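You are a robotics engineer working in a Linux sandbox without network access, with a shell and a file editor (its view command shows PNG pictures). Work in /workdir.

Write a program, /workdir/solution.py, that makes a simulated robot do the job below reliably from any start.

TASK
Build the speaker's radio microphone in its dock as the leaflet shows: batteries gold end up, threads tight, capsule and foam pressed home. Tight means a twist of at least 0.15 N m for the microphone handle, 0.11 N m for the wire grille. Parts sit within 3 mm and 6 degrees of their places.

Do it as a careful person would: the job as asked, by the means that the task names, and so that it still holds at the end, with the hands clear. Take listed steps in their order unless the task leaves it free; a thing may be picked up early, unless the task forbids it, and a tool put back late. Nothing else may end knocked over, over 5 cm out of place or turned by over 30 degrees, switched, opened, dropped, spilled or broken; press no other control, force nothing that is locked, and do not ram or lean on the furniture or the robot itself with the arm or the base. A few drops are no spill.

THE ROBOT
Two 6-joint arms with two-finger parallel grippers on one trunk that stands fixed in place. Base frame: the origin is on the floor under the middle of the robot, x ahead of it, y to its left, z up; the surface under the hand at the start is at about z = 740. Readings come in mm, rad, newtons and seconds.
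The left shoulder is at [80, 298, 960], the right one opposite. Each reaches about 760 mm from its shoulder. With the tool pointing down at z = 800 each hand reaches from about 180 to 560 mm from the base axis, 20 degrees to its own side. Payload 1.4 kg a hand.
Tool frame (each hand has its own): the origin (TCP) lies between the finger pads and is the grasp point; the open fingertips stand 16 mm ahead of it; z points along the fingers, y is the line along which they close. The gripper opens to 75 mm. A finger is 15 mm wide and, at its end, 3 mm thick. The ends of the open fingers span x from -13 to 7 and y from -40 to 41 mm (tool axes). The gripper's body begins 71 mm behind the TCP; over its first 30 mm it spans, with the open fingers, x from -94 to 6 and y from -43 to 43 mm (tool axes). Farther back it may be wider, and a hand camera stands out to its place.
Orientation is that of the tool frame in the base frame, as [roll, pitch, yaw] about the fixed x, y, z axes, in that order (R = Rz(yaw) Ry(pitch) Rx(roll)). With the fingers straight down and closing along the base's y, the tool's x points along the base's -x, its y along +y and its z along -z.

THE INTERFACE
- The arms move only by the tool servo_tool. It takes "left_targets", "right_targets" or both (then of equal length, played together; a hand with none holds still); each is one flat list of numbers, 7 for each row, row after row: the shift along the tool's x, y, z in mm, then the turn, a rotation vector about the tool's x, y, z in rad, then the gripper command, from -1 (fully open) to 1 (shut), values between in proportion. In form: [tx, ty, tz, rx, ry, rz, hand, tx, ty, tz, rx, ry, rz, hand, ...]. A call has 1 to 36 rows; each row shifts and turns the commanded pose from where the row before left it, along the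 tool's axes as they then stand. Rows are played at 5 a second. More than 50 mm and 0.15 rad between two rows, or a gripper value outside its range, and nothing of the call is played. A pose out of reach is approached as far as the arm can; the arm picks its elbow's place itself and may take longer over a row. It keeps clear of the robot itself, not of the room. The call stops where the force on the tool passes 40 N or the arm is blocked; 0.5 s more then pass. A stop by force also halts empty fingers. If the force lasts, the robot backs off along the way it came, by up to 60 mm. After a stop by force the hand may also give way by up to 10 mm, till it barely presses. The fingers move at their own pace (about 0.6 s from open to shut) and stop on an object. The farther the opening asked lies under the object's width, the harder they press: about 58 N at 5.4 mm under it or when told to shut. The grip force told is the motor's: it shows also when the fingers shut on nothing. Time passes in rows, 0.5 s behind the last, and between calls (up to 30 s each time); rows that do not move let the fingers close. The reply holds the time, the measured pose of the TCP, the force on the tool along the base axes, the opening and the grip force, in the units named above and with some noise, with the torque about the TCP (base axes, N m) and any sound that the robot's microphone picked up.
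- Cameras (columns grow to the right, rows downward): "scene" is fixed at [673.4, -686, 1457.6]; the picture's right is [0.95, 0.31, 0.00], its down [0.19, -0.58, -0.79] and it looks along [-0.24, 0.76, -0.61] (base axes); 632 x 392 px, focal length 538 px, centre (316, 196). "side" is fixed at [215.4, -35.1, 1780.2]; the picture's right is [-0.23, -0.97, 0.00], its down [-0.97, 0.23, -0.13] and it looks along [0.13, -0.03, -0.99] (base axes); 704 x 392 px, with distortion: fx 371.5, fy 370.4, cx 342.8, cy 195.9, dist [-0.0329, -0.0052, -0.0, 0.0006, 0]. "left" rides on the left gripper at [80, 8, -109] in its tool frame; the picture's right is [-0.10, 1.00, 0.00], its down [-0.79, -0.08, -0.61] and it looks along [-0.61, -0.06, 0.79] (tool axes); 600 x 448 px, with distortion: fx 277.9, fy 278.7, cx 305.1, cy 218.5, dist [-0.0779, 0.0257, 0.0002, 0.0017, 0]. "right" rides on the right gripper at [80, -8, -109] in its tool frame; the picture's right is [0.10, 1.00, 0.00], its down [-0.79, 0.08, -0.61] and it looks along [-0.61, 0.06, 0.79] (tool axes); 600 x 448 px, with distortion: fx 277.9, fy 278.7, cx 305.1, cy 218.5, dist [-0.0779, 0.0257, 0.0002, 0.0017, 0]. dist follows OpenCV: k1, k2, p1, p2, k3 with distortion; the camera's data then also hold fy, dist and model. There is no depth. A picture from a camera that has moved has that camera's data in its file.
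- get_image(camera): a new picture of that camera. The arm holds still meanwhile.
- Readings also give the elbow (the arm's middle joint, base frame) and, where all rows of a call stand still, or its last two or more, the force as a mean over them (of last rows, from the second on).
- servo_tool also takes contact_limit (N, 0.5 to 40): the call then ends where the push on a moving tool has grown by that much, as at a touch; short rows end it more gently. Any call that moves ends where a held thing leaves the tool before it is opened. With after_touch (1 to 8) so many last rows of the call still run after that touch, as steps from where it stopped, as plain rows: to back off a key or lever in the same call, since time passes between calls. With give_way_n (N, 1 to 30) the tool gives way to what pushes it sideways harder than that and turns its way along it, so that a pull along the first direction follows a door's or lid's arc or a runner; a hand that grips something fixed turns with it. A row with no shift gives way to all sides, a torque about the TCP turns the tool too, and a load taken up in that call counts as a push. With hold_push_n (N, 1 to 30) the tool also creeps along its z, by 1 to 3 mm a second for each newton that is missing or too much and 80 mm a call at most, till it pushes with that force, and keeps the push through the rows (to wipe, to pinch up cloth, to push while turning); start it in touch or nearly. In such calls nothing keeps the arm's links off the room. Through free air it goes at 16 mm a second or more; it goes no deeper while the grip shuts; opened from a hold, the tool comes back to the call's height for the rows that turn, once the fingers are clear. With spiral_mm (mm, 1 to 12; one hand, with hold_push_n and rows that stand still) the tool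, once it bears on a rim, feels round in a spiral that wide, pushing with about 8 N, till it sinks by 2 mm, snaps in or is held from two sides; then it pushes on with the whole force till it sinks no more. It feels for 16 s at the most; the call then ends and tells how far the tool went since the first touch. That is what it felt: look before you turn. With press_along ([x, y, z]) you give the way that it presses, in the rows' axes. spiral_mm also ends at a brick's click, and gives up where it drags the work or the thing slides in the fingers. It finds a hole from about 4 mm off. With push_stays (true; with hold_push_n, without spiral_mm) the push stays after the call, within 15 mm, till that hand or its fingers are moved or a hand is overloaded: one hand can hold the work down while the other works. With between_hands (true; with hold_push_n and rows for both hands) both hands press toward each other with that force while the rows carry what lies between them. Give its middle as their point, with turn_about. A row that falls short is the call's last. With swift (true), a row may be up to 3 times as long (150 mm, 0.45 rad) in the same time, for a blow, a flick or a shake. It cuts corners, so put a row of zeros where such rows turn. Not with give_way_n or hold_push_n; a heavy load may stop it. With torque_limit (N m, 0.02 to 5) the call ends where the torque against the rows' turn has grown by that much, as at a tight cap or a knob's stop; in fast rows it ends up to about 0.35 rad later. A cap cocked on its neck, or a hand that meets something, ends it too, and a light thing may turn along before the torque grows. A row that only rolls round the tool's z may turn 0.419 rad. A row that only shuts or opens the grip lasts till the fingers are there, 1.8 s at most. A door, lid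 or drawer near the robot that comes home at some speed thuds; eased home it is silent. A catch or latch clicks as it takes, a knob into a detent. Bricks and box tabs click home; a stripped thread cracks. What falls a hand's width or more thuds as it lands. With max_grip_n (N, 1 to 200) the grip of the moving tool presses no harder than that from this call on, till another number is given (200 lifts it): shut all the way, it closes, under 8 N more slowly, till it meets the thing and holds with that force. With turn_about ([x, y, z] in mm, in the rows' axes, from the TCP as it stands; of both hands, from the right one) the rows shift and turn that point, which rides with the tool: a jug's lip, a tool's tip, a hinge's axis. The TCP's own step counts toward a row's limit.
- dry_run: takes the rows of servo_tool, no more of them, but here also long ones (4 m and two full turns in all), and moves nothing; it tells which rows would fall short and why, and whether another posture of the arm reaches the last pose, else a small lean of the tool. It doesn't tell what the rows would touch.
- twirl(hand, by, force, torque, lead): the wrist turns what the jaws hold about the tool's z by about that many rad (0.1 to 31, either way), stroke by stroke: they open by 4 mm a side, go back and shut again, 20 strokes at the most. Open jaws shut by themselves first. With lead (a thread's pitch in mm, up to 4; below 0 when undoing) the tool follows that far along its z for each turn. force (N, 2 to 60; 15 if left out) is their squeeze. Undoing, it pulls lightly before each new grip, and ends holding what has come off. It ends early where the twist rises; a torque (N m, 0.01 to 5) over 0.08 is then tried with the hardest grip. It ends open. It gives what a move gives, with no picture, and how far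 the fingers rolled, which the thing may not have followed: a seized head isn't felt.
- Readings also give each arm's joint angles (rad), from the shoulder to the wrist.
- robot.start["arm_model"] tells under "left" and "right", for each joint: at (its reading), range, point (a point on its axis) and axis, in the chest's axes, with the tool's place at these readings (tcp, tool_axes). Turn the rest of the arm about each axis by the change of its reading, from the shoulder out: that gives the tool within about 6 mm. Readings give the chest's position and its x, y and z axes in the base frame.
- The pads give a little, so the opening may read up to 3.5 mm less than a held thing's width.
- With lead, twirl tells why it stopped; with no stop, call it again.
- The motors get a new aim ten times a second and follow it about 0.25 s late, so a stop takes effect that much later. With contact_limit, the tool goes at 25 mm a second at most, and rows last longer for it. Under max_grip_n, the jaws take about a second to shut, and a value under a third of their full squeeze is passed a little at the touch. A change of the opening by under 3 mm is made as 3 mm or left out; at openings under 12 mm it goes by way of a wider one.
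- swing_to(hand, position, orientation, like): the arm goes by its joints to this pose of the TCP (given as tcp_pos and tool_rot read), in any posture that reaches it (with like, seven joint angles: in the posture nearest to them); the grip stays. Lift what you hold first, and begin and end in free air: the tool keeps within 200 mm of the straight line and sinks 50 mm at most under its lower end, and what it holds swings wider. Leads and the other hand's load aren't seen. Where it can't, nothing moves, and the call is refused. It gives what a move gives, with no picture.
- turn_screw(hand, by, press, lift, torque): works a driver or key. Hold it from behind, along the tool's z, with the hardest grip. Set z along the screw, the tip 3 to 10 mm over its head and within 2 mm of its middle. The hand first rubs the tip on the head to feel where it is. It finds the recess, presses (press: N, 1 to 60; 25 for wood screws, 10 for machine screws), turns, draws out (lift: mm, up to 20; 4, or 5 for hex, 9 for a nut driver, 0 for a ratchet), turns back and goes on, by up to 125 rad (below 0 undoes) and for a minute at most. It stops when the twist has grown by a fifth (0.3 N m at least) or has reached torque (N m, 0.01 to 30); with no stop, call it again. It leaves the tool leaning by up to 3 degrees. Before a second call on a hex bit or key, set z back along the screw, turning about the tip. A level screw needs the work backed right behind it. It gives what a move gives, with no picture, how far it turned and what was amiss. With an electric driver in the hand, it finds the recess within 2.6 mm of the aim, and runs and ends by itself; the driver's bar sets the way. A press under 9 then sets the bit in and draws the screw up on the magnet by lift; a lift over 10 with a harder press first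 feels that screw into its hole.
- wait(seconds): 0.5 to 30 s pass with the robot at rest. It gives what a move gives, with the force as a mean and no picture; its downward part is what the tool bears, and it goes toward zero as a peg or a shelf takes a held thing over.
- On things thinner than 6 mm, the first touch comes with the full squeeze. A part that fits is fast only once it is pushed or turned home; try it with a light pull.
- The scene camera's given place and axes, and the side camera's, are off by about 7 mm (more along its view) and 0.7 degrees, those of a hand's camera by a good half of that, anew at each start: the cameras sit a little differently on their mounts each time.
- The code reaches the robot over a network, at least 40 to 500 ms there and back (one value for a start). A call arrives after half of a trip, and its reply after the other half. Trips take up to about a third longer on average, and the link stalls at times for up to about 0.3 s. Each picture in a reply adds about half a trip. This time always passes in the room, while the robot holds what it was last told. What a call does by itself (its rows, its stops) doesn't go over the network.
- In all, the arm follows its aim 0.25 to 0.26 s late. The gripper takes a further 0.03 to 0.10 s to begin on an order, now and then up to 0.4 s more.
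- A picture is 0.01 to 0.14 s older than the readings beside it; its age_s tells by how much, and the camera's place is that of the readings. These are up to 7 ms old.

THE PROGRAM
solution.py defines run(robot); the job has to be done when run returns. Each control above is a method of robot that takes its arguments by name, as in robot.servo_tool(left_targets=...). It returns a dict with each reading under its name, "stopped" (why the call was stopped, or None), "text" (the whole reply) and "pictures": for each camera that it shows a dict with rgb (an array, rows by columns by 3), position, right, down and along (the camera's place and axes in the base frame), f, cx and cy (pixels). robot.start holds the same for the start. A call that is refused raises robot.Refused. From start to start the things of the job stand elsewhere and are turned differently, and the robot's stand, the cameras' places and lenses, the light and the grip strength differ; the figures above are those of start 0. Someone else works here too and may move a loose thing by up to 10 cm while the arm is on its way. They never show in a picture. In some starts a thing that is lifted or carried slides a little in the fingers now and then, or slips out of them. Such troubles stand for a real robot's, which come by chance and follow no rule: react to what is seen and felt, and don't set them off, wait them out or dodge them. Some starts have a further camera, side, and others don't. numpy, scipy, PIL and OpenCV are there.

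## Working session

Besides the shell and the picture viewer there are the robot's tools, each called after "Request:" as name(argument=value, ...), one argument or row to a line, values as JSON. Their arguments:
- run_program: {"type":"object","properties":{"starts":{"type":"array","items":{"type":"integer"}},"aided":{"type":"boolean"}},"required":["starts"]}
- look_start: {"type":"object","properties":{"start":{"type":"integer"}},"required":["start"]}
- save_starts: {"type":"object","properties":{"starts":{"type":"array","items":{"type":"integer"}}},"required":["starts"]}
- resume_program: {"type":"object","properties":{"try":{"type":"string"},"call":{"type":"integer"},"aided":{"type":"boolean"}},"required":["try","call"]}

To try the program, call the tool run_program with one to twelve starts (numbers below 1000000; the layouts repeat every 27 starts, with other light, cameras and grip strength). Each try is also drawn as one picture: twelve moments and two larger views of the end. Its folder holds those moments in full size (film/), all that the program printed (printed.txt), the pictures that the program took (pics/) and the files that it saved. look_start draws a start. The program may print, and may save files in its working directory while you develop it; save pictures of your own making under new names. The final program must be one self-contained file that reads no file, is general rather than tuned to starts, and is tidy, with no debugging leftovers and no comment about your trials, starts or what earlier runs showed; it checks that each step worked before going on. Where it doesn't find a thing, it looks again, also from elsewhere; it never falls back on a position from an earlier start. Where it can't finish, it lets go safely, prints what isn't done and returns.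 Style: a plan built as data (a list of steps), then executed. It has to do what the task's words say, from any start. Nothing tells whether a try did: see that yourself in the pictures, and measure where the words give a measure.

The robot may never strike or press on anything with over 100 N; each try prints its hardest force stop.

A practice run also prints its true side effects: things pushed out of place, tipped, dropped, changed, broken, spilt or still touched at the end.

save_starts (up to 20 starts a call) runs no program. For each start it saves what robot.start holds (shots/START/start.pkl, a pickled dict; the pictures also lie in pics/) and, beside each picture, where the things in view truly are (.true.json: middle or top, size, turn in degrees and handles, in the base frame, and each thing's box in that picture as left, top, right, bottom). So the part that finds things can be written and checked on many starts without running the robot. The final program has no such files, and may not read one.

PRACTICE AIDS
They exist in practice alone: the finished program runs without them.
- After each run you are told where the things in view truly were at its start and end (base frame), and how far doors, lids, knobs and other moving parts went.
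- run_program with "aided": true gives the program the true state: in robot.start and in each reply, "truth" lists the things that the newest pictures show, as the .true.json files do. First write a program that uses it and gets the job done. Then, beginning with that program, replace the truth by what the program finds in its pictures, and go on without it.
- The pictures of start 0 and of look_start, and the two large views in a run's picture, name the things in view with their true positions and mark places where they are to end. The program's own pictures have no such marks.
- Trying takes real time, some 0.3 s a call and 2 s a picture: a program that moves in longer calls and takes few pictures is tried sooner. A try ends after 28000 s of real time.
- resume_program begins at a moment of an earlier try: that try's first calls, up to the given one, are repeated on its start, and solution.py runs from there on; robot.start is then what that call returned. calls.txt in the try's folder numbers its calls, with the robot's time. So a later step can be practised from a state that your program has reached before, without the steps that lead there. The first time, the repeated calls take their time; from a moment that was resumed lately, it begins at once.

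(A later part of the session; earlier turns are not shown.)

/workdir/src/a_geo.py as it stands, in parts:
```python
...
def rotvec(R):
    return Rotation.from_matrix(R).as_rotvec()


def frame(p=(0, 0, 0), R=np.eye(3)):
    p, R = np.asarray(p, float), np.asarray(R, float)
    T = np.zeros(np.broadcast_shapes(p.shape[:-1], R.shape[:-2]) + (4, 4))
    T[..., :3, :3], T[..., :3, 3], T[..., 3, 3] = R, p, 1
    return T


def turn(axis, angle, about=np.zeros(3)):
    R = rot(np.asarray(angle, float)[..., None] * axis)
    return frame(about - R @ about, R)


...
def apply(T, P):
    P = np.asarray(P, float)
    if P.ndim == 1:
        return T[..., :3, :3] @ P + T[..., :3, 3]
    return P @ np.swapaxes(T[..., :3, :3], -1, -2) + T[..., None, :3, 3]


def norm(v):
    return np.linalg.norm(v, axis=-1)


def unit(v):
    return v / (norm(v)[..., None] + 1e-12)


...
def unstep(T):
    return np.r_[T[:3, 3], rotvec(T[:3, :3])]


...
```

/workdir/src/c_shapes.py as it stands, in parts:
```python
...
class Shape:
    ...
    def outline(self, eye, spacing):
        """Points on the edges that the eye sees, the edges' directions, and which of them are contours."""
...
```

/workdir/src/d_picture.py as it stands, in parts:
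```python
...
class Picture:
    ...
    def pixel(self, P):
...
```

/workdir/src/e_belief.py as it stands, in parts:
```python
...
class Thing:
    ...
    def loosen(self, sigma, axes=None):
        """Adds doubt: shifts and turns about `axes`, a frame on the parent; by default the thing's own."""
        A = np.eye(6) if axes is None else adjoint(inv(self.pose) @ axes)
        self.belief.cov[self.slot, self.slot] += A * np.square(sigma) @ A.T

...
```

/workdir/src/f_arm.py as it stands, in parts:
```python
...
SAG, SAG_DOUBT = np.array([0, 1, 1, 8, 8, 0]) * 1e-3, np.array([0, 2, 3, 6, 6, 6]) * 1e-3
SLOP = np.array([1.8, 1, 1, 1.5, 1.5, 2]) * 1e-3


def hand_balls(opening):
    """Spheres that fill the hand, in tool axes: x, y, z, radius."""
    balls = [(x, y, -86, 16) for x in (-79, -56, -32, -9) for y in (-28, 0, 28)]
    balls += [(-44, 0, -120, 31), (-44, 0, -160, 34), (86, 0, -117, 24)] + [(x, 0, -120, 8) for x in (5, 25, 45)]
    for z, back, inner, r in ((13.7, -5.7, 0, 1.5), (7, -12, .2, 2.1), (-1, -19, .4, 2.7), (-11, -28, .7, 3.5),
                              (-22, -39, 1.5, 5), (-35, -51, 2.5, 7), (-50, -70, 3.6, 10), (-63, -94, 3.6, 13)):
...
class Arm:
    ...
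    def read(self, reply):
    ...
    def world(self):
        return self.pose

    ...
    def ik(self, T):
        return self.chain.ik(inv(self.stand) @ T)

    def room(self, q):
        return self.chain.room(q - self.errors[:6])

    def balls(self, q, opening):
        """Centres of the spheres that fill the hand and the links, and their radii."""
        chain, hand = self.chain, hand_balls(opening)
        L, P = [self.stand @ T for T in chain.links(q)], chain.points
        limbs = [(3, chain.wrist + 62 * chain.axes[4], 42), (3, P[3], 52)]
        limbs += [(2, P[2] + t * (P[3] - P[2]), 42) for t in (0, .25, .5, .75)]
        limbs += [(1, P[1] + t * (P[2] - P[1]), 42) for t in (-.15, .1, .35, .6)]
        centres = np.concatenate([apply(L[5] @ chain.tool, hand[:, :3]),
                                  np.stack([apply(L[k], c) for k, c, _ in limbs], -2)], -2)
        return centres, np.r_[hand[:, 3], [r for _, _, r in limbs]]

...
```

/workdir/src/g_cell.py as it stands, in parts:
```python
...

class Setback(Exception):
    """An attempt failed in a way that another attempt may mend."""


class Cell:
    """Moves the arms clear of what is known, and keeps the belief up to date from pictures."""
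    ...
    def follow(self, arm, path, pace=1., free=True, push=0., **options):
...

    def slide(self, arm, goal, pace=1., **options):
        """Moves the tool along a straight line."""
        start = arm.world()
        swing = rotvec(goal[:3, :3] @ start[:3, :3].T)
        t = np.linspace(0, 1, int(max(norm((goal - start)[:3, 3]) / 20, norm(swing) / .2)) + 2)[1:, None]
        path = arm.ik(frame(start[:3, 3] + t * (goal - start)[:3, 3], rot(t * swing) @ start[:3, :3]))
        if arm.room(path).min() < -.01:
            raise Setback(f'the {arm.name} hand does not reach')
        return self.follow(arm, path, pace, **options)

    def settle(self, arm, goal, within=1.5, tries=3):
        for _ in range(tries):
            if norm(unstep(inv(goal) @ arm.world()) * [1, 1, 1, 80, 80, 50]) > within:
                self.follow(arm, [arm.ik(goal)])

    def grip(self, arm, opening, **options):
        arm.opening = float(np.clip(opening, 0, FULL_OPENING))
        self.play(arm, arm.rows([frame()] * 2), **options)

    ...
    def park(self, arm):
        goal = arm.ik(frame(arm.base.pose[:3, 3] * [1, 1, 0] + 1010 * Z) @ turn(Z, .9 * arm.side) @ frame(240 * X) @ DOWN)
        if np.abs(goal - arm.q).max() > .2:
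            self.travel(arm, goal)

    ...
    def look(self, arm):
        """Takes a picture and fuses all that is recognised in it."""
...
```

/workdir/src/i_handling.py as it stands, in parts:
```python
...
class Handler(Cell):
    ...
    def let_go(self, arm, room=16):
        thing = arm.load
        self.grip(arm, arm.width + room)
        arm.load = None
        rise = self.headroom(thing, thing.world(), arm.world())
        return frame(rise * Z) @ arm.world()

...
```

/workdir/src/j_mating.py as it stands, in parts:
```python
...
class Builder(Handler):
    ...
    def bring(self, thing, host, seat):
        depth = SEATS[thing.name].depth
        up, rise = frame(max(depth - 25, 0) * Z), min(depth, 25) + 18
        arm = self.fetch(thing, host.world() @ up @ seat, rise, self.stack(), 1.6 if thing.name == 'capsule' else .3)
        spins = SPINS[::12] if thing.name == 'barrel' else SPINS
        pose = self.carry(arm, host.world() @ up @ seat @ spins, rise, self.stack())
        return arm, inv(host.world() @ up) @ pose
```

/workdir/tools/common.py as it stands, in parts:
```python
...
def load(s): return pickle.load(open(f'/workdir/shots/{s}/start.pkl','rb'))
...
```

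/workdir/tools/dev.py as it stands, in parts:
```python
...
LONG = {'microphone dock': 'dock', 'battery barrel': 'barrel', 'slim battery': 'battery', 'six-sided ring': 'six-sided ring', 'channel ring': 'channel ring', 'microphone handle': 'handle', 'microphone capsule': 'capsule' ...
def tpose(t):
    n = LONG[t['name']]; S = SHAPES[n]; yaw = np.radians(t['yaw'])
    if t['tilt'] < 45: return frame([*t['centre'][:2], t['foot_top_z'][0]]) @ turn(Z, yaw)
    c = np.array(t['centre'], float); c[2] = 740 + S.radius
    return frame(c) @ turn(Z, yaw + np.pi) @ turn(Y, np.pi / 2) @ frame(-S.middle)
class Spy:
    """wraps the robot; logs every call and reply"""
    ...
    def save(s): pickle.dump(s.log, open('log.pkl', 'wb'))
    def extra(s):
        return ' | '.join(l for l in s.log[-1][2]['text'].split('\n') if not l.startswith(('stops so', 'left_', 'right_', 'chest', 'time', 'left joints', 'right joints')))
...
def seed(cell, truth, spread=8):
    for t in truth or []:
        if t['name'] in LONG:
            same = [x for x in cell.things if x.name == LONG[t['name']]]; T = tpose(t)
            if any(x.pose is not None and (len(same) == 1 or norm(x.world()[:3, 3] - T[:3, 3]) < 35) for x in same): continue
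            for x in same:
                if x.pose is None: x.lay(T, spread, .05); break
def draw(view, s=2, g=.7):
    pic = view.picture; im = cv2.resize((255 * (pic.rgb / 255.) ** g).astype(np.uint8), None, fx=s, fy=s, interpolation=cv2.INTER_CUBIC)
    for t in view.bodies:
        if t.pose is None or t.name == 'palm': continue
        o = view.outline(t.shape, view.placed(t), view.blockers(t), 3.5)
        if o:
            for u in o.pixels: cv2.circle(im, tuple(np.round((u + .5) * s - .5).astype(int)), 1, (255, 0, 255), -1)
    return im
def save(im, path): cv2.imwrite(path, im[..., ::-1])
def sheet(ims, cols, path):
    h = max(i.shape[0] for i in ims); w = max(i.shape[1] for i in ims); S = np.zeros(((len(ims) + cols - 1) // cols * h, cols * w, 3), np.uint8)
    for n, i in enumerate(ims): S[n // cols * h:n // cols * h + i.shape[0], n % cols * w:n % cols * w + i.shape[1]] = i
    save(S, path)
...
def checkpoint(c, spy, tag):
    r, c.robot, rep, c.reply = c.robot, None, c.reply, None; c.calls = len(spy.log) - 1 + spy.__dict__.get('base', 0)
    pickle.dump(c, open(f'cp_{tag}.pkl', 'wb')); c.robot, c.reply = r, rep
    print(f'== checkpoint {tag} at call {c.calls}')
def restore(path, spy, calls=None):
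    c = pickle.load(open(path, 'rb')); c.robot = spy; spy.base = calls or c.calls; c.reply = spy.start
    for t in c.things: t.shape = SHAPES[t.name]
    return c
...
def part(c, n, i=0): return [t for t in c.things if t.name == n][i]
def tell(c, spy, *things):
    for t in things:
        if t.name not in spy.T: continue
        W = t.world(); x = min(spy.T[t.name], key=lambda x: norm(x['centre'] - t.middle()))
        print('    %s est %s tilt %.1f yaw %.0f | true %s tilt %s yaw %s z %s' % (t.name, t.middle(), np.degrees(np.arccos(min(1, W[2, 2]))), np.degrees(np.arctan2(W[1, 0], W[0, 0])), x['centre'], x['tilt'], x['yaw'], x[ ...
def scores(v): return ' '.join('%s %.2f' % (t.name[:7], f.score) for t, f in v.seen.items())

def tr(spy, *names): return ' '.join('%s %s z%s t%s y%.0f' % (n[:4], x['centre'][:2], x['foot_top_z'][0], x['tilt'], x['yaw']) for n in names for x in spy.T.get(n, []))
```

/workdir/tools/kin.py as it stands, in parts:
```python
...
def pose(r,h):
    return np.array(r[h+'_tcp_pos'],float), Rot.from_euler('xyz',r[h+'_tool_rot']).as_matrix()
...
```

```bash
cd /workdir && d=$(ls -d runs/* | tail -1); cat $d/out.txt
```

```text
rest q6 1.95 z 942.5 [ 0.2  0.7 -2.9] tq -0.030 rel 124.0 gril [382.0, -103.0] z915.0 t0 y-58 hand [382.0, -104.0] z815.0 t0 y178 
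-4.2 0.0
fwd q6 1.96 z 941.9 [-0.1  0.5  2.4] tq 0.040 rel 124.0 gril [381.0, -104.0] z915.0 t0 y-58 hand [382.0, -104.0] z815.0 t0 y178 
fwd q6 1.95 z 943.2 [ 1.5 -0.9  6.3] tq 0.080 rel 244.0 gril [378.0, -101.0] z913.0 t1 y61 hand [379.0, -102.0] z814.0 t1 y177 
fwd q6 1.95 z 939.5 [-0.9 -0.7  4. ] tq 0.050 rel 5.0 gril [381.0, -102.0] z912.0 t0 y-179 hand [381.0, -103.0] z814.0 t0 y176 
   [14] stopped: stopped in row 35 (right hand): the torque grew by the amount asked; the commanded pose is now the measured one
fwd q6 1.82 z 940.7 [-1.5  0.4 -0.5] tq -0.020 rel 131.0 gril [379.0, -103.0] z911.0 t1 y-53 hand [380.0, -103.0] z815.0 t1 y176 stopped in row 35 (right hand): the torque grew by the amount asked; the commanded pose is now the measured one
back q6 -0.99 z 941.1 [ 2.1 -0.4 -0.4] tq -0.010 rel 131.0 gril [382.0, -103.0] z911.0 t0 y-53 hand [382.0, -103.0] z815.0 t0 y176 
== checkpoint near at call 349
0 q6 -0.94 z 939.2 [ 0.  -0.6 12.6] tq 0.130 rel 131.0 gril [381.0, -103.0] z911.0 t0 y-55 hand [382.0, -103.0] z814.0 t0 y174 
1 q6 -0.88 z 938.9 [-1.4 -0.7 12.4] tq 0.160 rel 128.0 gril [382.0, -103.0] z911.0 t0 y-59 hand [382.0, -103.0] z814.0 t0 y173 
2 q6 -0.82 z 938.8 [-1.2 -0.2 13.3] tq 0.190 rel 125.0 gril [382.0, -103.0] z911.0 t0 y-63 hand [382.0, -103.0] z815.0 t0 y172 
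3 q6 -0.77 z 939.3 [ 0.6 -0.2 12.2] tq 0.310 rel 124.0 gril [382.0, -103.0] z911.0 t0 y-66 hand [382.0, -103.0] z815.0 t0 y170 
4 q6 -0.72 z 938.8 [-2.4 -1.3 12.6] tq 0.490 rel 124.0 gril [382.0, -103.0] z911.0 t0 y-69 hand [382.0, -103.0] z815.0 t0 y167 
5 q6 -0.67 z 938.7 [-2.9 -1.  12.6] tq 0.600 rel 124.0 gril [382.0, -104.0] z911.0 t0 y-72 hand [382.0, -103.0] z815.0 t0 y164 
6 q6 -0.61 z 939.2 [-0.1 -0.4 11.3] tq 0.620 rel 124.0 gril [382.0, -104.0] z911.0 t0 y-73 hand [382.0, -104.0] z815.0 t0 y163 
7 q6 -0.53 z 938.3 [-0.9  0.  12.3] tq 0.460 rel 125.0 gril [382.0, -103.0] z911.0 t0 y-72 hand [382.0, -103.0] z815.0 t0 y163 
8 q6 -0.48 z 938.4 [-1.9 -0.3  7.6] tq 0.540 rel 124.0 gril [382.0, -104.0] z911.0 t0 y-74 hand [382.0, -104.0] z815.0 t0 y162 
9 q6 -0.43 z 938.5 [-2.6 -1.2  8.6] tq 0.620 rel 124.0 gril [382.0, -104.0] z911.0 t0 y-76 hand [382.0, -104.0] z815.0 t0 y160 
10 q6 -0.38 z 938.4 [-2.  -1.3  8.6] tq 0.740 rel 124.0 gril [382.0, -104.0] z911.0 t0 y-79 hand [382.0, -104.0] z815.0 t0 y157 
11 q6 -0.32 z 938.5 [-1.2 -0.6  8. ] tq 0.750 rel 124.0 gril [382.0, -104.0] z911.0 t0 y-82 hand [382.0, -104.0] z815.0 t0 y154 
12 q6 -0.26 z 938.5 [-1.   0.  10.4] tq 0.720 rel 124.0 gril [381.0, -104.0] z911.0 t0 y-86 hand [381.0, -103.0] z814.0 t0 y150 
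13 q6 -0.17 z 938.5 [-1.7 -0.4  8.2] tq 0.530 rel 125.0 gril [382.0, -104.0] z911.0 t0 y-91 hand [382.0, -104.0] z814.0 t0 y144 
14 q6 -0.14 z 938.4 [ 0.2 -0.6  9.4] tq 0.780 rel 124.0 gril [382.0, -104.0] z911.0 t0 y-93 hand [382.0, -104.0] z814.0 t0 y143 
15 q6 -0.06 z 938.1 [-1.7 -1.7  7.7] tq 0.560 rel 125.0 gril [382.0, -104.0] z911.0 t0 y-98 hand [382.0, -104.0] z815.0 t0 y137 
16 q6 -0.00 z 938.1 [-0.4 -0.6 11.3] tq 0.660 rel 124.0 gril [381.0, -103.0] z911.0 t0 y-102 hand [381.0, -103.0] z814.0 t0 y134 
17 q6 0.06 z 938.2 [ 1.6  0.8 11.3] tq 0.770 rel 125.0 gril [381.0, -102.0] z911.0 t0 y-105 hand [381.0, -102.0] z814.0 t0 y130 
18 q6 0.12 z 938.1 [-0.3  0.4  9.6] tq 0.680 rel 125.0 gril [380.0, -102.0] z911.0 t0 y-109 hand [380.0, -101.0] z814.0 t0 y126 
19 q6 0.18 z 938.0 [ 1.3  0.8 12.7] tq 0.690 rel 125.0 gril [381.0, -102.0] z911.0 t0 y-113 hand [381.0, -102.0] z814.0 t0 y122 
20 q6 0.24 z 938.1 [ 1.2  1.1 12.5] tq 0.670 rel 124.0 gril [382.0, -103.0] z911.0 t0 y-117 hand [382.0, -102.0] z814.0 t0 y119 
21 q6 0.29 z 938.2 [ 2.2  1.  12.7] tq 0.760 rel 125.0 gril [382.0, -102.0] z911.0 t0 y-120 hand [382.0, -102.0] z814.0 t0 y115 
```

```bash
cd /workdir; cat > solution.py <<'E'
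exec(open('/workdir/tools/dev.py').read())
def run(robot):
    sys.stdout=open('out.txt','w',buffering=1)
    spy=Spy(robot); c=restore('/workdir/runs/021_start16/cp_near.pkl',spy); c.__class__=Builder
    try:
        dock,barrel,handle,b=part(c,'dock'),part(c,'barrel'),part(c,'handle'),part(c,'grille'); a=c.arms[1]
        def show(tag):
            rel=(spy.T['grille'][0]['yaw']-spy.T['handle'][0]['yaw'])%360; rel2=(spy.T['handle'][0]['yaw']-spy.T['barrel'][0]['yaw'])%360
            print(tag,a.force,'tq %.3f'%c.reply['right_ft_torque'][2],'rel',rel,rel2,spy.extra())
        axis=dock.world()[:3,3].copy(); T0=a.world().copy(); now=0
        def go(ang,push=0):
            nonlocal now
            now=ang; return c.follow(a,[a.ik(turn(Z,-ang,axis)@T0)],free=False,push=push)
        for i in range(22):
            go(now+.04,12); show(i)
            if c.reply['right_ft_torque'][2]>.3: break
        for i in range(14): go(now-.04,12); show(i)
        for i in range(22):
            go(now+.06,12); show(i)
            if c.reply['right_ft_torque'][2]>.3: break
        c.follow(a,[a.q],free=False)
        up=c.let_go(a); b.put(handle,frame(96*Z),[.3,.3,1.5,.01,.01,.05]); dock.loosen([1,1,0,0,0,.02]); barrel.loosen([.3,.3,0,.01,.01,.02]); c.slide(a,up,.5); v=c.look(a); print(scores(v)); tell(c,spy,b,handle); print(b.pose[:3,3])
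        checkpoint(c,spy,'grille')
        grille=b
        n='foam'; b=part(c,n); S=SEATS[n]
        a,seat=c.bring(b,grille,frame([0,0,S.height])); print(n,a.name,a.width,unstep(b.pose),a.world()[:3,2]*100)
        def at(h): return grille.world()@frame(h*Z)@seat@inv(b.pose)
        def show(h): print(h,(a.world()-at(0))[:3,3],a.force,a.width,tr(spy,n,'handle'),spy.extra())
        v=c.look(a); print(scores(v))
        c.slide(a,at(S.depth+7),.3); c.settle(a,at(S.depth+7),1.2); v=c.look(a); print(scores(v)); tell(c,spy,b,handle); save(draw(v),f'v{n[:3]}a.png')
        checkpoint(c,spy,n[:3]+'_over')
        for h in (35,28,22,16,10,4):
            c.slide(a,at(h),.1,free=False); show(round(h))
        v=c.look(a); print(scores(v)); tell(c,spy,b,handle); save(draw(v),f'v{n[:3]}b.png')
        checkpoint(c,spy,'foam_on')
    finally: spy.save()
E
```

```text
(no output)
```

Request:
resume_program(
  try="021_start16",
  call=349,
  aided=true,
)

```text
start 16: the program crashed; ended at 625 s after 30 calls; force stops 0; side effects: none; picture: runs/022_start16/film.png
truly, at the start (base frame, mm): microphone dock middle [402.0, -94.0, 755.0], turned -11.0 degrees; battery barrel middle [198.0, -29.0, 778.0], turned -150.0 degrees; slim battery middle [522.0, -6.0, 765.0], turned -92.0 degrees; slim battery middle [232.0, 73.0, 765.0], turned 179.0 degrees; six-sided ring middle [446.0, 54.0, 744.0], turned 48.0 degrees; channel ring middle [412.0, -331.0, 744.0], turned 156.0 degrees; microphone handle middle [440.0, 183.0, 760.0], turned -128.0 degrees; microphone capsule middle [501.0, -88.0, 751.0], turned -113.0 degrees; wire grille middle [266.0, -120.0, 766.0], turned -41.0 degrees; foam windscreen middle [495.0, -253.0, 763.0], turned 103.0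 degrees; cell holder middle [298.0, 63.0, 753.0], turned -90.0 degrees; capsule holder middle [298.0, -222.0, 748.0], turned -90.0 degrees; pizza box inner wall middle [326.0, 318.0, 741.0], turned to 0.0 degrees (shut 90.0, open 0.0); pizza box wall top middle [326.0, 346.0, 741.0], turned to -0.0 degrees (shut 90.0, open 0.0); pizza box front wall middle [326.0, 374.0, 741.0], turned to -0.0 degrees (shut 90.0, open 0.0); pizza box left front ear middle [215.0, 374.0, 741.0], turned to -0.0 degrees (shut 90.0, open 0.0)
truly, at the end (base frame, mm): microphone dock middle [382.0, -104.0, 755.0], turned 45.0 degrees; battery barrel middle [382.0, -104.0, 787.0], turned 43.0 degrees; six-sided ring middle [382.0, -103.0, 897.0], turned -16.0 degrees; channel ring middle [382.0, -103.0, 906.0], turned 109.0 degrees; microphone handle middle [382.0, -104.0, 867.0], turned 180.0 degrees; wire grille middle [382.0, -104.0, 937.0], turned -56.0 degrees; foam windscreen middle [495.0, -253.0, 763.0], turned 103.0 degrees; capsule holder middle [298.0, -222.0, 748.0], turned -90.0 degrees; cell holder middle [298.0, 63.0, 753.0], turned -90.0 degrees; pizza box left side middle [215.0, 491.0, 741.0], turned to 0.0 degrees (shut 90.0, open 0.0); pizza box middle [326.0, 491.0, 741.0], turned 0.0 degrees; pizza box left back ear middle [215.0, 607.0, 741.0], turned to 0.0 degrees (shut 90.0, open 0.0); pizza box left front ear middle [215.0, 374.0, 741.0], turned to -0.0 degrees (shut 90.0, open 0.0); leaflet middle [672.0, -155.0, 873.0], turned -89.0 degrees; pizza box front wall middle [326.0, 374.0, 741.0], turned to -0.0 degrees (shut 90.0, open 0.0); pizza box back wall middle [326.0, 608.0, 741.0], turned to -0.0 degrees (shut 90.0, open 0.0)
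truly, parts that move: pizza box inner wall turns from 90 (shut) to 0 (open) degrees: 0 at the start, 0 to 0 on the way, 0 at the end; pizza box wall top turns from 90 (shut) to 0 (open) degrees: -0 at the start, -0 to -0 on the way, -0 at the end; pizza box front wall turns from 90 (shut) to 0 (open) degrees: -0 at the start, -0 to -0 on the way, -0 at the end; pizza box left front ear turns from 90 (shut) to 0 (open) degrees: -0 at the start, -0 to -0 on the way, -0 at the end; pizza box left side turns from 90 (shut) to 0 (open) degrees: 0 at the start, 0 to 0 on the way, 0 at the end; pizza box left back ear turns from 90 (shut) to 0 (open) degrees: 0 at the start, 0 to 0 on the way, 0 at the end; pizza box back wall turns from 90 (shut) to 0 (open) degrees: -0 at the start, -0 to -0 on the way, -0 at the end
Traceback (most recent call last):
  File "solution.py", line 22, in run
    up=c.let_go(a); b.put(handle,frame(96*Z),[.3,.3,1.5,.01,.01,.05]); dock.loosen([1,1,0,0,0,.02]); barrel.loosen([.3,.3,0,.01,.01,.02]); c.slide(a,up,.5); v=c.look(a); print(scores(v)); tell(c,spy,b,handle); print(b.pose[:3,3])
                                                                                                                                           ~~~~~~~^^^^^^^^^
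  File "/workdir/src/g_cell.py", line 59, in slide
    raise Setback(f'the {arm.name} hand does not reach')
mic.Setback: the right hand does not reach
```

```bash
cd /workdir && d=$(ls -d runs/* | tail -1); cat $d/out.txt
```

```text
0 [-1.7 -1.5 10.9] tq 0.060 rel 131.0 131.0 
1 [-1.9 -1.9 12.5] tq 0.180 rel 131.0 130.0 
2 [-2.1 -1.3 11.7] tq 0.210 rel 129.0 130.0 
3 [-1.1 -1.   9.9] tq 0.200 rel 128.0 129.0 
4 [-2.2 -1.1 11.3] tq 0.200 rel 126.0 129.0 
5 [-0.6  0.   8. ] tq 0.180 rel 125.0 128.0 
6 [-0.8 -1.5  7.5] tq 0.310 rel 125.0 126.0 
0 [ 0.5  1.2 11.5] tq 0.050 rel 124.0 127.0 
1 [-0.1  0.7 10.7] tq -0.070 rel 125.0 127.0 
2 [ 0.3  2.1 10.2] tq -0.110 rel 124.0 128.0 
3 [-0.3  0.8 11.2] tq -0.080 rel 124.0 128.0 
4 [ 0.6  0.8 11.5] tq -0.150 rel 124.0 130.0 
5 [0.  0.1 8.9] tq -0.190 rel 125.0 131.0 
6 [-0.2  1.2 12.7] tq -0.130 rel 125.0 133.0 
7 [ 0.2  0.8 11. ] tq -0.170 rel 126.0 134.0 
8 [0.  2.  9.3] tq -0.140 rel 126.0 136.0 
9 [ 0.2  0.5 10.5] tq -0.210 rel 126.0 139.0 
10 [0.5 0.1 8.1] tq -0.210 rel 126.0 141.0 
11 [ 0.8  1.1 11.4] tq -0.160 rel 126.0 143.0 
12 [-0.5  0.9 11.5] tq -0.060 rel 126.0 146.0 
13 [-1.6 -0.4 11.3] tq -0.060 rel 126.0 149.0 
0 [-0.9 -1.8 11.5] tq 0.030 rel 126.0 147.0 
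1 [-0.5 -1.7 10.8] tq 0.030 rel 126.0 144.0 
2 [-1.7 -0.7 10.6] tq 0.080 rel 126.0 143.0 
3 [-1.7 -1.3 11.4] tq 0.200 rel 126.0 141.0 
4 [-1.6 -2.1 11.9] tq 0.210 rel 125.0 140.0 
5 [-0.9 -2.  10.9] tq 0.220 rel 124.0 138.0 
6 [-1.6 -2.1 11.8] tq 0.410 rel 125.0 135.0 
```

```bash
cd /workdir && python3 - <<'E'
p='src/g_cell.py'; s=open(p).read()
old=s[s.index("    def slide("):s.index("    def settle(")]
new='''    def slide(self, arm, goal, pace=1., **options):
        """Moves the tool along a straight line."""
        start = arm.world()
        swing = rotvec(goal[:3, :3] @ start[:3, :3].T)
        t = np.linspace(0, 1, int(max(norm((goal - start)[:3, 3]) / 20, norm(swing) / .2)) + 2)[1:, None]
        poses = frame(start[:3, 3] + t * (goal - start)[:3, 3], rot(t * swing) @ start[:3, :3])
        return self.follow(arm, [arm.reach(T) for T in poses], pace, **options)

'''
s=s.replace(old,new).replace("self.follow(arm, [arm.ik(goal)])","self.follow(arm, [arm.reach(goal)])")
open(p,'w').write(s)
p='src/f_arm.py'; s=open(p).read()
s=s.replace('''    def balls(self, q, opening):''','''    def reach(self, T):
        """The joint angles for a tool pose, which is leant a little if it lies just out of reach."""
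        q = self.ik(frame(T[:3, 3]) @ LEANS @ frame(R=T[:3, :3]))
        fine = self.room(q) > .005
        if not fine.any():
            raise Setback(f'the {self.name} hand does not reach')
        return q[fine.argmax()]

    def balls(self, q, opening):''')
s=s.replace('''SLOP = np.array([1.8, 1, 1, 1.5, 1.5, 2]) * 1e-3
''','''SLOP = np.array([1.8, 1, 1, 1.5, 1.5, 2]) * 1e-3
LEANS = frame(R=rot([size * axis for size in (0, .015, .03, .06, .1, .15, .22, .3)
                     for axis in (*turn(Z, np.arange(8) * np.pi / 4)[:, :3, 0], Z, -Z)]))


class Setback(Exception):
    """An attempt failed in a way that another attempt may mend."""
''')
open(p,'w').write(s)
p='src/g_cell.py'; s=open(p).read()
s=s.replace('''class Setback(Exception):
    """An attempt failed in a way that another attempt may mend."""


''','')
open(p,'w').write(s)
s=open('solution.py').read()
a=s.index("        for i in range(14): go"); b=s.index("        c.follow(a,[a.q],free=False)")
s=s[:a]+s[b:]
s=s.replace("go(now+.04,12); show(i)","go(now+.06,12)")
open('solution.py','w').write(s)
E
```

```text
(no output)
```

Request:
resume_program(
  try="021_start16",
  call=349,
  aided=true,
)

```text
start 16: the program ran to its end; ended at 636 s after 30 calls; force stops 0; side effects: rm foam is still touched; picture: runs/023_start16/film.png
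truly, at the start (base frame, mm): microphone dock middle [402.0, -94.0, 755.0], turned -11.0 degrees; battery barrel middle [198.0, -29.0, 778.0], turned -150.0 degrees; slim battery middle [522.0, -6.0, 765.0], turned -92.0 degrees; slim battery middle [232.0, 73.0, 765.0], turned 179.0 degrees; six-sided ring middle [446.0, 54.0, 744.0], turned 48.0 degrees; channel ring middle [412.0, -331.0, 744.0], turned 156.0 degrees; microphone handle middle [440.0, 183.0, 760.0], turned -128.0 degrees; microphone capsule middle [501.0, -88.0, 751.0], turned -113.0 degrees; wire grille middle [266.0, -120.0, 766.0], turned -41.0 degrees; foam windscreen middle [495.0, -253.0, 763.0], turned 103.0 degrees; cell holder middle [298.0, 63.0, 753.0], turned -90.0 degrees; capsule holder middle [298.0, -222.0, 748.0], turned -90.0 degrees; pizza box inner wall middle [326.0, 318.0, 741.0], turned to 0.0 degrees (shut 90.0, open 0.0); pizza box wall top middle [326.0, 346.0, 741.0], turned to -0.0 degrees (shut 90.0, open 0.0); pizza box front wall middle [326.0, 374.0, 741.0], turned to -0.0 degrees (shut 90.0, open 0.0); pizza box left front ear middle [215.0, 374.0, 741.0], turned to -0.0 degrees (shut 90.0, open 0.0)
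truly, at the end (base frame, mm): microphone dock middle [382.0, -104.0, 755.0], turned 45.0 degrees; battery barrel middle [382.0, -104.0, 788.0], turned 44.0 degrees; six-sided ring middle [382.0, -104.0, 897.0], turned -26.0 degrees; channel ring middle [382.0, -104.0, 906.0], turned 99.0 degrees; microphone handle middle [382.0, -104.0, 867.0], turned 170.0 degrees; wire grille middle [381.0, -104.0, 937.0], turned -66.0 degrees; foam windscreen middle [381.0, -105.0, 950.0], turned 137.0 degrees; capsule holder middle [298.0, -222.0, 748.0], turned -90.0 degrees; cell holder middle [298.0, 63.0, 753.0], turned -90.0 degrees; pizza box left side middle [215.0, 491.0, 741.0], turned to 0.0 degrees (shut 90.0, open 0.0); pizza box middle [326.0, 491.0, 741.0], turned 0.0 degrees; pizza box left back ear middle [215.0, 607.0, 741.0], turned to 0.0 degrees (shut 90.0, open 0.0); pizza box left front ear middle [215.0, 374.0, 741.0], turned to -0.0 degrees (shut 90.0, open 0.0); leaflet middle [672.0, -155.0, 873.0], turned -89.0 degrees; pizza box front wall middle [326.0, 374.0, 741.0], turned to -0.0 degrees (shut 90.0, open 0.0); pizza box back wall middle [326.0, 608.0, 741.0], turned to -0.0 degrees (shut 90.0, open 0.0)
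truly, parts that move: pizza box inner wall turns from 90 (shut) to 0 (open) degrees: 0 at the start, 0 to 0 on the way, 0 at the end; pizza box wall top turns from 90 (shut) to 0 (open) degrees: -0 at the start, -0 to -0 on the way, -0 at the end; pizza box front wall turns from 90 (shut) to 0 (open) degrees: -0 at the start, -0 to -0 on the way, -0 at the end; pizza box left front ear turns from 90 (shut) to 0 (open) degrees: -0 at the start, -0 to -0 on the way, -0 at the end; pizza box left side turns from 90 (shut) to 0 (open) degrees: 0 at the start, 0 to 0 on the way, 0 at the end; pizza box left back ear turns from 90 (shut) to 0 (open) degrees: 0 at the start, 0 to 0 on the way, 0 at the end; pizza box back wall turns from 90 (shut) to 0 (open) degrees: -0 at the start, -0 to -0 on the way, -0 at the end
```

```bash
cd /workdir && d=$(ls -d runs/* | tail -1); cat $d/out.txt
```

```text
cell ho 0.61 grille 0.83 dock 0.62 barrel 0.86 six-sid 0.42
    grille est [ 381.4 -106.3  940.5] tilt 1.8 yaw 46 | true [382.0, -104.0, 937.0] tilt 0 yaw -66.0 z [911.0, 963.0]
    handle est [ 382.  -105.2  866.2] tilt 0.6 yaw 46 | true [382.0, -104.0, 867.0] tilt 0 yaw 170.0 z [815.0, 920.0]
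[  0.1   0.  100.7]
== checkpoint grille at call 358
foam right 42.7 [ 0.9  0.  19.1 -2.4 -1.9  0.1] [ 11.8   9.5 -98.9]
foam 0.24 handle 0.50 cell ho 0.68 grille 0.65 dock 0.57 barrel 0.83 six-sid 0.45
foam 0.27 handle 0.74 cell ho 0.70 grille 0.51 dock 0.55 barrel 0.80 six-sid 0.31
    foam est [ 380.9 -107.4  994.9] tilt 1.7 yaw 137 | true [380.0, -105.0, 993.0] tilt 2 yaw 137.0 z [969.0, 1018.0]
    handle est [ 381.7 -105.3  866.2] tilt 0.6 yaw 47 | true [382.0, -104.0, 867.0] tilt 0 yaw 170.0 z [815.0, 920.0]
== checkpoint foa_over at call 372
35 [-1.4 -0.4 35.8] [-0.8 -0.8 -0.7] 57.0 foam [380.0, -106.0] z958.0 t2 y136 hand [382.0, -104.0] z815.0 t0 y170 
28 [-0.3 -0.6 27.9] [-1.2  0.   0.5] 57.9 foam [381.0, -106.0] z951.0 t1 y137 hand [382.0, -104.0] z815.0 t0 y170 
22 [-0.4 -0.5 21.8] [ 0.1 -0.3  0.3] 57.9 foam [380.0, -106.0] z945.0 t1 y137 hand [382.0, -104.0] z815.0 t0 y170 
16 [ 0.7 -0.3 15. ] [0.1 0.4 0.9] 57.9 foam [381.0, -105.0] z938.0 t1 y137 hand [382.0, -104.0] z815.0 t0 y170 
10 [0.7 0.2 8.7] [ 0.2 -0.1  1.2] 57.9 foam [381.0, -105.0] z931.0 t1 y137 hand [382.0, -104.0] z815.0 t0 y170 
4 [0.6 0.2 3.1] [0.6 0.4 0.4] 57.9 foam [381.0, -105.0] z926.0 t1 y137 hand [382.0, -104.0] z815.0 t0 y170 
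foam 0.95 handle 0.79 cell ho 0.74 dock 0.59 six-sid 0.30 barrel 0.82
    foam est [ 381.6 -106.6  951.2] tilt 1.2 yaw 137 | true [381.0, -105.0, 950.0] tilt 1 yaw 137.0 z [926.0, 974.0]
    handle est [ 381.3 -105.5  866.2] tilt 0.9 yaw 47 | true [382.0, -104.0, 867.0] tilt 0 yaw 170.0 z [815.0, 920.0]
== checkpoint foam_on at call 379
```

```bash
cd /workdir && python3 - <<'E'
import json,glob,collections
S=collections.defaultdict(set)
for s in range(40):
    for f in glob.glob(f'shots/{s}/**/*.true.json',recursive=True):
        d=json.load(open(f)); d=d if isinstance(d,list) else d.get('things',d)
        for t in d: S[t['name']].add((tuple(t.get('size',())),t.get('tilt')))
for n in S:
    if 'pizza' not in n and 'shirt' not in n: print(n,sorted(S[n])[:6],len(S[n]))
E
cat > solution.py <<'E'
exec(open('/workdir/tools/dev.py').read())
def run(robot):
    sys.stdout=open('out.txt','w',buffering=1)
    spy=Spy(robot); c=restore('/workdir/runs/023_start16/cp_foam_on.pkl',spy); c.__class__=Builder
    try:
        dock,grille,handle,b=part(c,'dock'),part(c,'grille'),part(c,'handle'),part(c,'foam'); a=c.arms[1]
        def show(h): print(h,a.world()[:3,3],a.force,a.width,tr(spy,b.name,'handle'),spy.extra())
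        for k in range(3):
            c.slide(a,frame(-3*Z)@a.world(),.1,free=False); show('down')
        for f in (2,4,0): c.follow(a,[a.q],.3,free=False,push=f); show(f)
        up=c.let_go(a); b.put(grille,frame(10*Z),[.4,.4,4,.01,.01,.05]); c.slide(a,up,.5); v=c.look(a); print(scores(v)); tell(c,spy,b,handle); print(b.pose[:3,3]); save(draw(v,2),'v1.png')
        checkpoint(c,spy,'foam_rest')
        top=b.world()@frame(48*Z); R=a.world()[:3,:3]
        T=frame(top[:3,3],R)@frame(-15*Z)
        c.slide(a,frame(10*Z)@T,.5); c.grip(a,22); c.slide(a,frame(-2*Z)@T,.2,free=False); show('touch'); q=a.q.copy()
        for f in (3,6,9,12,15,18,21,24,27,30,0):
            c.follow(a,[q],.3,free=False,push=f); show(f)
        c.slide(a,frame(15*Z)@T,.5); v=c.look(a); print(scores(v)); tell(c,spy,b,handle); save(draw(v,2),'v3.png')
        c.park(a)
    finally: spy.save()
E
```

```text
microphone dock [((112.0, 112.0, 30.0), 0)] 1
battery barrel [((36.0, 36.0, 77.0), 0)] 1
slim battery [((14.0, 14.0, 50.0), 0)] 1
six-sided ring [((44.0, 51.0, 9.0), 0)] 1
channel ring [((40.0, 40.0, 9.0), 0)] 1
microphone handle [((40.0, 40.0, 105.0), 89)] 1
microphone capsule [((23.0, 23.0, 33.0), 90)] 1
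wire grille [((49.0, 49.0, 52.0), 0)] 1
foam windscreen [((59.0, 59.0, 46.0), 0)] 1
cell holder [((150.0, 60.0, 26.0), 0)] 1
capsule holder [((44.0, 44.0, 16.0), 0)] 1
leaflet [((420.0, 193.0, 265.0), 0)] 1
```

Request:
resume_program(
  try="023_start16",
  call=379,
  aided=true,
)

```text
start 16: the program ran to its end; ended at 669 s after 26 calls; force stops 0; side effects: none; picture: runs/024_start16/film.png
truly, at the start (base frame, mm): microphone dock middle [402.0, -94.0, 755.0], turned -11.0 degrees; battery barrel middle [198.0, -29.0, 778.0], turned -150.0 degrees; slim battery middle [522.0, -6.0, 765.0], turned -92.0 degrees; slim battery middle [232.0, 73.0, 765.0], turned 179.0 degrees; six-sided ring middle [446.0, 54.0, 744.0], turned 48.0 degrees; channel ring middle [412.0, -331.0, 744.0], turned 156.0 degrees; microphone handle middle [440.0, 183.0, 760.0], turned -128.0 degrees; microphone capsule middle [501.0, -88.0, 751.0], turned -113.0 degrees; wire grille middle [266.0, -120.0, 766.0], turned -41.0 degrees; foam windscreen middle [495.0, -253.0, 763.0], turned 103.0 degrees; cell holder middle [298.0, 63.0, 753.0], turned -90.0 degrees; capsule holder middle [298.0, -222.0, 748.0], turned -90.0 degrees; pizza box inner wall middle [326.0, 318.0, 741.0], turned to 0.0 degrees (shut 90.0, open 0.0); pizza box wall top middle [326.0, 346.0, 741.0], turned to -0.0 degrees (shut 90.0, open 0.0); pizza box front wall middle [326.0, 374.0, 741.0], turned to -0.0 degrees (shut 90.0, open 0.0); pizza box left front ear middle [215.0, 374.0, 741.0], turned to -0.0 degrees (shut 90.0, open 0.0)
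truly, at the end (base frame, mm): microphone dock middle [382.0, -104.0, 755.0], turned 45.0 degrees; battery barrel middle [382.0, -104.0, 787.0], turned 44.0 degrees; six-sided ring middle [382.0, -103.0, 897.0], turned -25.0 degrees; channel ring middle [382.0, -103.0, 906.0], turned 99.0 degrees; microphone handle middle [382.0, -104.0, 867.0], turned 171.0 degrees; wire grille middle [382.0, -104.0, 937.0], turned -65.0 degrees; foam windscreen middle [382.0, -104.0, 948.0], turned 137.0 degrees; folded blue t-shirt middle [289.0, -587.0, 769.0], turned -89.0 degrees; pizza box left side middle [215.0, 491.0, 741.0], turned to 0.0 degrees (shut 90.0, open 0.0); folded blue t-shirt middle [285.0, -585.0, 749.0], turned -91.0 degrees; pizza box middle [326.0, 491.0, 741.0], turned 0.0 degrees; pizza box left back ear middle [215.0, 607.0, 741.0], turned to 0.0 degrees (shut 90.0, open 0.0); pizza box left front ear middle [215.0, 374.0, 741.0], turned to -0.0 degrees (shut 90.0, open 0.0); pizza box front wall middle [326.0, 374.0, 741.0], turned to -0.0 degrees (shut 90.0, open 0.0); pizza box back wall middle [326.0, 608.0, 741.0], turned to -0.0 degrees (shut 90.0, open 0.0); pizza box wall top middle [326.0, 346.0, 741.0], turned to -0.0 degrees (shut 90.0, open 0.0)
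truly, parts that move: pizza box inner wall turns from 90 (shut) to 0 (open) degrees: 0 at the start, 0 to 0 on the way, 0 at the end; pizza box wall top turns from 90 (shut) to 0 (open) degrees: -0 at the start, -0 to -0 on the way, -0 at the end; pizza box front wall turns from 90 (shut) to 0 (open) degrees: -0 at the start, -0 to -0 on the way, -0 at the end; pizza box left front ear turns from 90 (shut) to 0 (open) degrees: -0 at the start, -0 to -0 on the way, -0 at the end; pizza box left side turns from 90 (shut) to 0 (open) degrees: 0 at the start, 0 to 0 on the way, 0 at the end; pizza box left back ear turns from 90 (shut) to 0 (open) degrees: 0 at the start, 0 to 0 on the way, 0 at the end; pizza box back wall turns from 90 (shut) to 0 (open) degrees: -0 at the start, -0 to -0 on the way, -0 at the end
```

```bash
cd /workdir && d=$(ls -d runs/* | tail -1); cat $d/out.txt
```

```text
down [ 381.2 -106.8  945.3] [0.5 1.1 4.7] 57.9 foam [382.0, -105.0] z924.0 t2 y137 hand [382.0, -104.0] z815.0 t0 y170 
down [ 381.1 -106.1  944.6] [0.6 0.3 6.3] 57.9 foam [382.0, -105.0] z924.0 t2 y137 hand [382.0, -104.0] z814.0 t0 y170 heard: snap
down [ 381.2 -106.5  944.7] [1.1 0.8 5.5] 57.9 foam [382.0, -105.0] z924.0 t2 y137 hand [382.0, -104.0] z814.0 t0 y170 
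2 [ 380.6 -107.   944.7] [-0.9  0.   4.5] 57.9 foam [381.0, -105.0] z924.0 t2 y137 hand [382.0, -104.0] z814.0 t0 y170 
4 [ 380.1 -107.2  944.5] [-1.1 -0.6  4.9] 57.9 foam [381.0, -105.0] z924.0 t2 y137 hand [381.0, -104.0] z814.0 t1 y170 
0 [ 380.3 -107.2  945. ] [1.5 1.3 4. ] 57.9 foam [381.0, -105.0] z924.0 t2 y137 hand [381.0, -104.0] z814.0 t1 y170 
handle 0.81 foam 0.91 cell ho 0.68 dock 0.60 barrel 0.83 six-sid 0.35
    foam est [ 381.5 -105.6  950. ] tilt 0.6 yaw 47 | true [382.0, -104.0, 948.0] tilt 0 yaw 137.0 z [925.0, 971.0]
    handle est [ 381.3 -105.5  866.2] tilt 0.9 yaw 47 | true [382.0, -104.0, 867.0] tilt 0 yaw 170.0 z [815.0, 920.0]
[ 0.6  0.1 11.4]
== checkpoint foam_rest at call 388
touch [ 380.4 -107.   989.6] [ 2.  -0.4  1.4] 22.0 foam [382.0, -104.0] z925.0 t0 y137 hand [382.0, -104.0] z815.0 t0 y170 
3 [ 380.8 -106.5  987. ] [ 0.6 -0.2  1.1] 22.0 foam [381.0, -104.0] z925.0 t0 y137 hand [382.0, -104.0] z815.0 t0 y170 
6 [ 381.3 -107.2  986.9] [0.7 0.8 1.8] 22.0 foam [382.0, -104.0] z925.0 t0 y137 hand [382.0, -104.0] z815.0 t0 y170 
9 [ 381.1 -107.4  986.6] [-1.3 -0.4  1.1] 22.0 foam [381.0, -104.0] z925.0 t0 y137 hand [382.0, -104.0] z815.0 t0 y170 
12 [ 380.9 -107.4  986.2] [-2.2 -0.9  5.5] 22.0 foam [381.0, -104.0] z925.0 t0 y137 hand [381.0, -104.0] z814.0 t0 y170 
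15 [ 380.9 -106.5  985.9] [0.7 0.6 9.5] 22.0 foam [381.0, -104.0] z925.0 t0 y137 hand [382.0, -104.0] z815.0 t0 y170 
18 [ 381.  -106.7  985.5] [-1.2  0.6 12.8] 22.0 foam [381.0, -103.0] z925.0 t0 y137 hand [382.0, -104.0] z815.0 t0 y170 
21 [ 380.8 -106.5  985.1] [-1.  -0.3 14.7] 22.0 foam [381.0, -103.0] z925.0 t0 y137 hand [382.0, -103.0] z814.0 t0 y171 
24 [ 380.7 -106.3  984.7] [-0.4 -0.5 18.5] 22.0 foam [381.0, -103.0] z925.0 t0 y137 hand [381.0, -103.0] z814.0 t0 y171 
27 [ 380.8 -106.4  984.5] [-1.4 -0.6 21. ] 22.0 foam [381.0, -103.0] z925.0 t0 y137 hand [381.0, -103.0] z814.0 t0 y171 
30 [ 380.  -106.5  983.5] [ 0.3 -1.3 24.4] 22.0 foam [381.0, -103.0] z925.0 t0 y137 hand [381.0, -103.0] z814.0 t0 y171 
0 [ 379.4 -107.1  989.6] [0.9 0.  0.1] 22.0 foam [382.0, -104.0] z925.0 t0 y137 hand [382.0, -104.0] z815.0 t0 y171 
handle 0.75 foam 0.93 cell ho 0.65 dock 0.57 barrel 0.78 six-sid 0.22
    foam est [ 381.8 -105.3  949.7] tilt 0.4 yaw 47 | true [382.0, -104.0, 948.0] tilt 0 yaw 137.0 z [925.0, 971.0]
    handle est [ 381.3 -105.5  866.2] tilt 0.9 yaw 47 | true [382.0, -104.0, 867.0] tilt 0 yaw 171.0 z [815.0, 920.0]
```

```bash
cd /workdir; cat > /tmp/crops.py <<'E'
exec(open('/workdir/tools/dev.py').read())
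import sys
best={}
for path in ['runs/005_start0/log.pkl','runs/006_start5/log.pkl','runs/006_start12/log.pkl']:
    L=pickle.load(open(path,'rb'))
    print(path,type(L),type(L[0]), len(L))
    break
print(L[0].keys() if isinstance(L[0],dict) else [type(x) for x in L[0]])
E
python3 /tmp/crops.py; sed -n 1,42p tools/exp.py | head -50
```

```text
runs/005_start0/log.pkl <class 'list'> <class 'dict'> 32
dict_keys(['cam', 'tag', 'pic', 'r', 'truth'])
import sys,os,pickle
sys.path.insert(0,'/workdir/tools')
from kin import *
np.set_printoptions(precision=1,suppress=True,linewidth=170)
class X:
    def __init__(s,robot):
        s.robot=robot; s.r=robot.start; s.log=[]; s.g={'left':-1,'right':-1}
        m=robot.start.get('arm_model') or pickle.load(open('/workdir/shots/0/start.pkl','rb'))['arm_model']
        s.K={h:Kin(m[h]) for h in s.g}
        s.T={}
        s.note(robot.start)
    def note(s,r):
        t=r.get('truth') or []
        for n in set(x['name'] for x in t): s.T[n]=[x for x in t if x['name']==n]
    def c(s,n,i=0): return np.array(s.T[n][i]['centre'],float)
    def q(s,h): return np.array(s.r[h+'_joint angles'])[J]
    def servo(s,h,rw,**k):
        while rw:
            s.r=s.robot.servo_tool(**{h+'_targets':rw[:252]},**k); rw=rw[252:]
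            if s.r['stopped']: print('stopped',s.r['stopped']); break
        return s.r
    def ok(s,h,p,R):
        K=s.K[h]; q,e=K.ik(np.array(p,float),R,s.q(h),60)
        return e<0.1 and (q>K.rng[:,0]+0.02).all() and (q<K.rng[:,1]-0.02).all()
    def go(s,h,p,R,step=40,fine=0,**k):
        p=np.array(p,float)
        if not s.ok(h,p,R): print('UNREACHABLE',h,p); return None
        for i in range(1+fine):
            s.servo(h,rows(*pose(s.r,h),p,R,s.g[h],step),**k)
            if s.r['stopped'] or np.linalg.norm(pose(s.r,h)[0]-p)<0.8: break
        return s.r
    def grip(s,h,g,**k):
        s.g[h]=g; s.servo(h,[0,0,0,0,0,0,g]*2,**k); print('grip',s.r[h+'_gripper_width'],s.r[h+'_grip_force'])
    def pic(s,cam,tag=''):
        r=s.robot.get_image(camera=cam); s.note(r)
        s.log.append(dict(cam=cam,tag=tag,pic=r['pictures'][cam],r={k:v for k,v in s.r.items() if k!='pictures'},truth=r.get('truth')))
        return r['pictures'][cam]
    def save(s): pickle.dump(s.log,open('log.pkl','wb'))
    def radial(s,h,p): return np.degrees(np.arctan2(p[1]-(300 if h=='left' else -300),p[0]-60))
    def show(s,*names):
        for n in names:
            for t in s.T[n]: print('  ',n,t['centre'],t['yaw'],t['tilt'],t['foot_top_z'])
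```

```bash
cd /workdir && cat > tools/collect.py <<'E'
# gathers pictures with camera poses (things pinned to the truth) into view/views.pkl
exec(open('/workdir/tools/dev.py').read())
out=[]
class One:
    def __init__(s,start): s.start=start
    def get_image(s,camera): return {'pictures':{camera:s.pic}}
for path,st in [('runs/005_start0',0),('runs/006_start5',5),('runs/006_start12',12),('runs/006_start22',22)]:
    L=pickle.load(open(path+'/log.pkl','rb')); start=pickle.load(open(f'shots/{st}/start.pkl','rb'))
    truth=[t for e in L for t in e['truth'] or []]
    for rounds in range(1):
        R=One(start); c=Cell(R); seed(c,truth,.4); T={t:t.pose.copy() for t in c.things if t.pose is not None}
        for e in L:
            if e['cam'] not in ('left','right'): continue
            a=c.arms[e['cam']=='right']
            for x in c.arms: x.read(e['r'])
            R.pic=e['pic']; v=c.look(a)
            moved=[t.name for t in T for x in e['truth'] if LONG.get(x['name'])==t.name and t.name!='battery' and norm(tpose(x)[:3,3]-T[t][:3,3])>1.5]
            out.append(dict(start=st,pic=e['pic'],C=a.camera.world(),things=[(t.name,i,t.world(),T[t],v.seen[t].score) for i,t in enumerate(c.things) if t in v.seen and t.name not in moved],
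               bodies=[(b.name,i,b.world(),-1 if b.shape is FINGERS[-1] else 1) for i,b in enumerate(c.bodies()) if b.pose is not None]))
    print(path,len(out))
pickle.dump(out,open('view/views.pkl','wb'))
E
time python3 tools/collect.py && cat > /tmp/crops.py <<'E'
exec(open('/workdir/tools/dev.py').read())
V=pickle.load(open('view/views.pkl','rb')); ims=[]
for n in ['capsule','grille','foam','handle','six-sided ring','channel ring']:
    cand=[]
    for v in V:
        for name,i,W,T,s in v['things']:
            if name==n:
                p=apply(inv(v['C'])@W,SHAPES[n].middle); pic=Picture(v['pic']) if 0 else None
                side=abs(unit(apply(inv(W),v['C'][:3,3])-SHAPES[n].middle)[2])
                if abs(p[0]/p[2])<.7 and abs(p[1]/p[2])<.45 and s>.5: cand.append((norm(p)*(1+side),id(v),v,W,p))
    cand.sort(key=lambda x:x[0]); seen=[]
    for d,_,v,W,p in cand:
        if seen.count(v['start'])>=2 or len(seen)>=5: continue
        seen.append(v['start']); pic=Picture(v['pic']); uv=pic.pixel(p); h=SHAPES[n].size*1.15*278/p[2]; k=130/h
        im=cv2.warpAffine((255*(pic.rgb/255.)**.7).astype(np.uint8),np.array([[k,0,130-k*uv[0]],[0,k,130-k*uv[1]]]),(260,260),flags=cv2.INTER_CUBIC)
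        M=inv(v['C'])@W; P,_,_=SHAPES[n].outline(inv(M)[:3,3],2.5*p[2]/278)
        for u in (pic.pixel(apply(M,P))-uv)*k+130: cv2.circle(im,tuple(np.round(u).astype(int)),1,(255,0,255),-1)
        ims.append(im)
    ims+=[np.zeros((260,260,3),np.uint8)]*(5-len(seen))
sheet(ims,5,'view/a.png')
E
python3 /tmp/crops.py
```

```text
runs/005_start0 30
runs/006_start5 126
runs/006_start12 222
runs/006_start22 318
real	0m36.528s
user	0m35.737s
sys	0m1.327s
```

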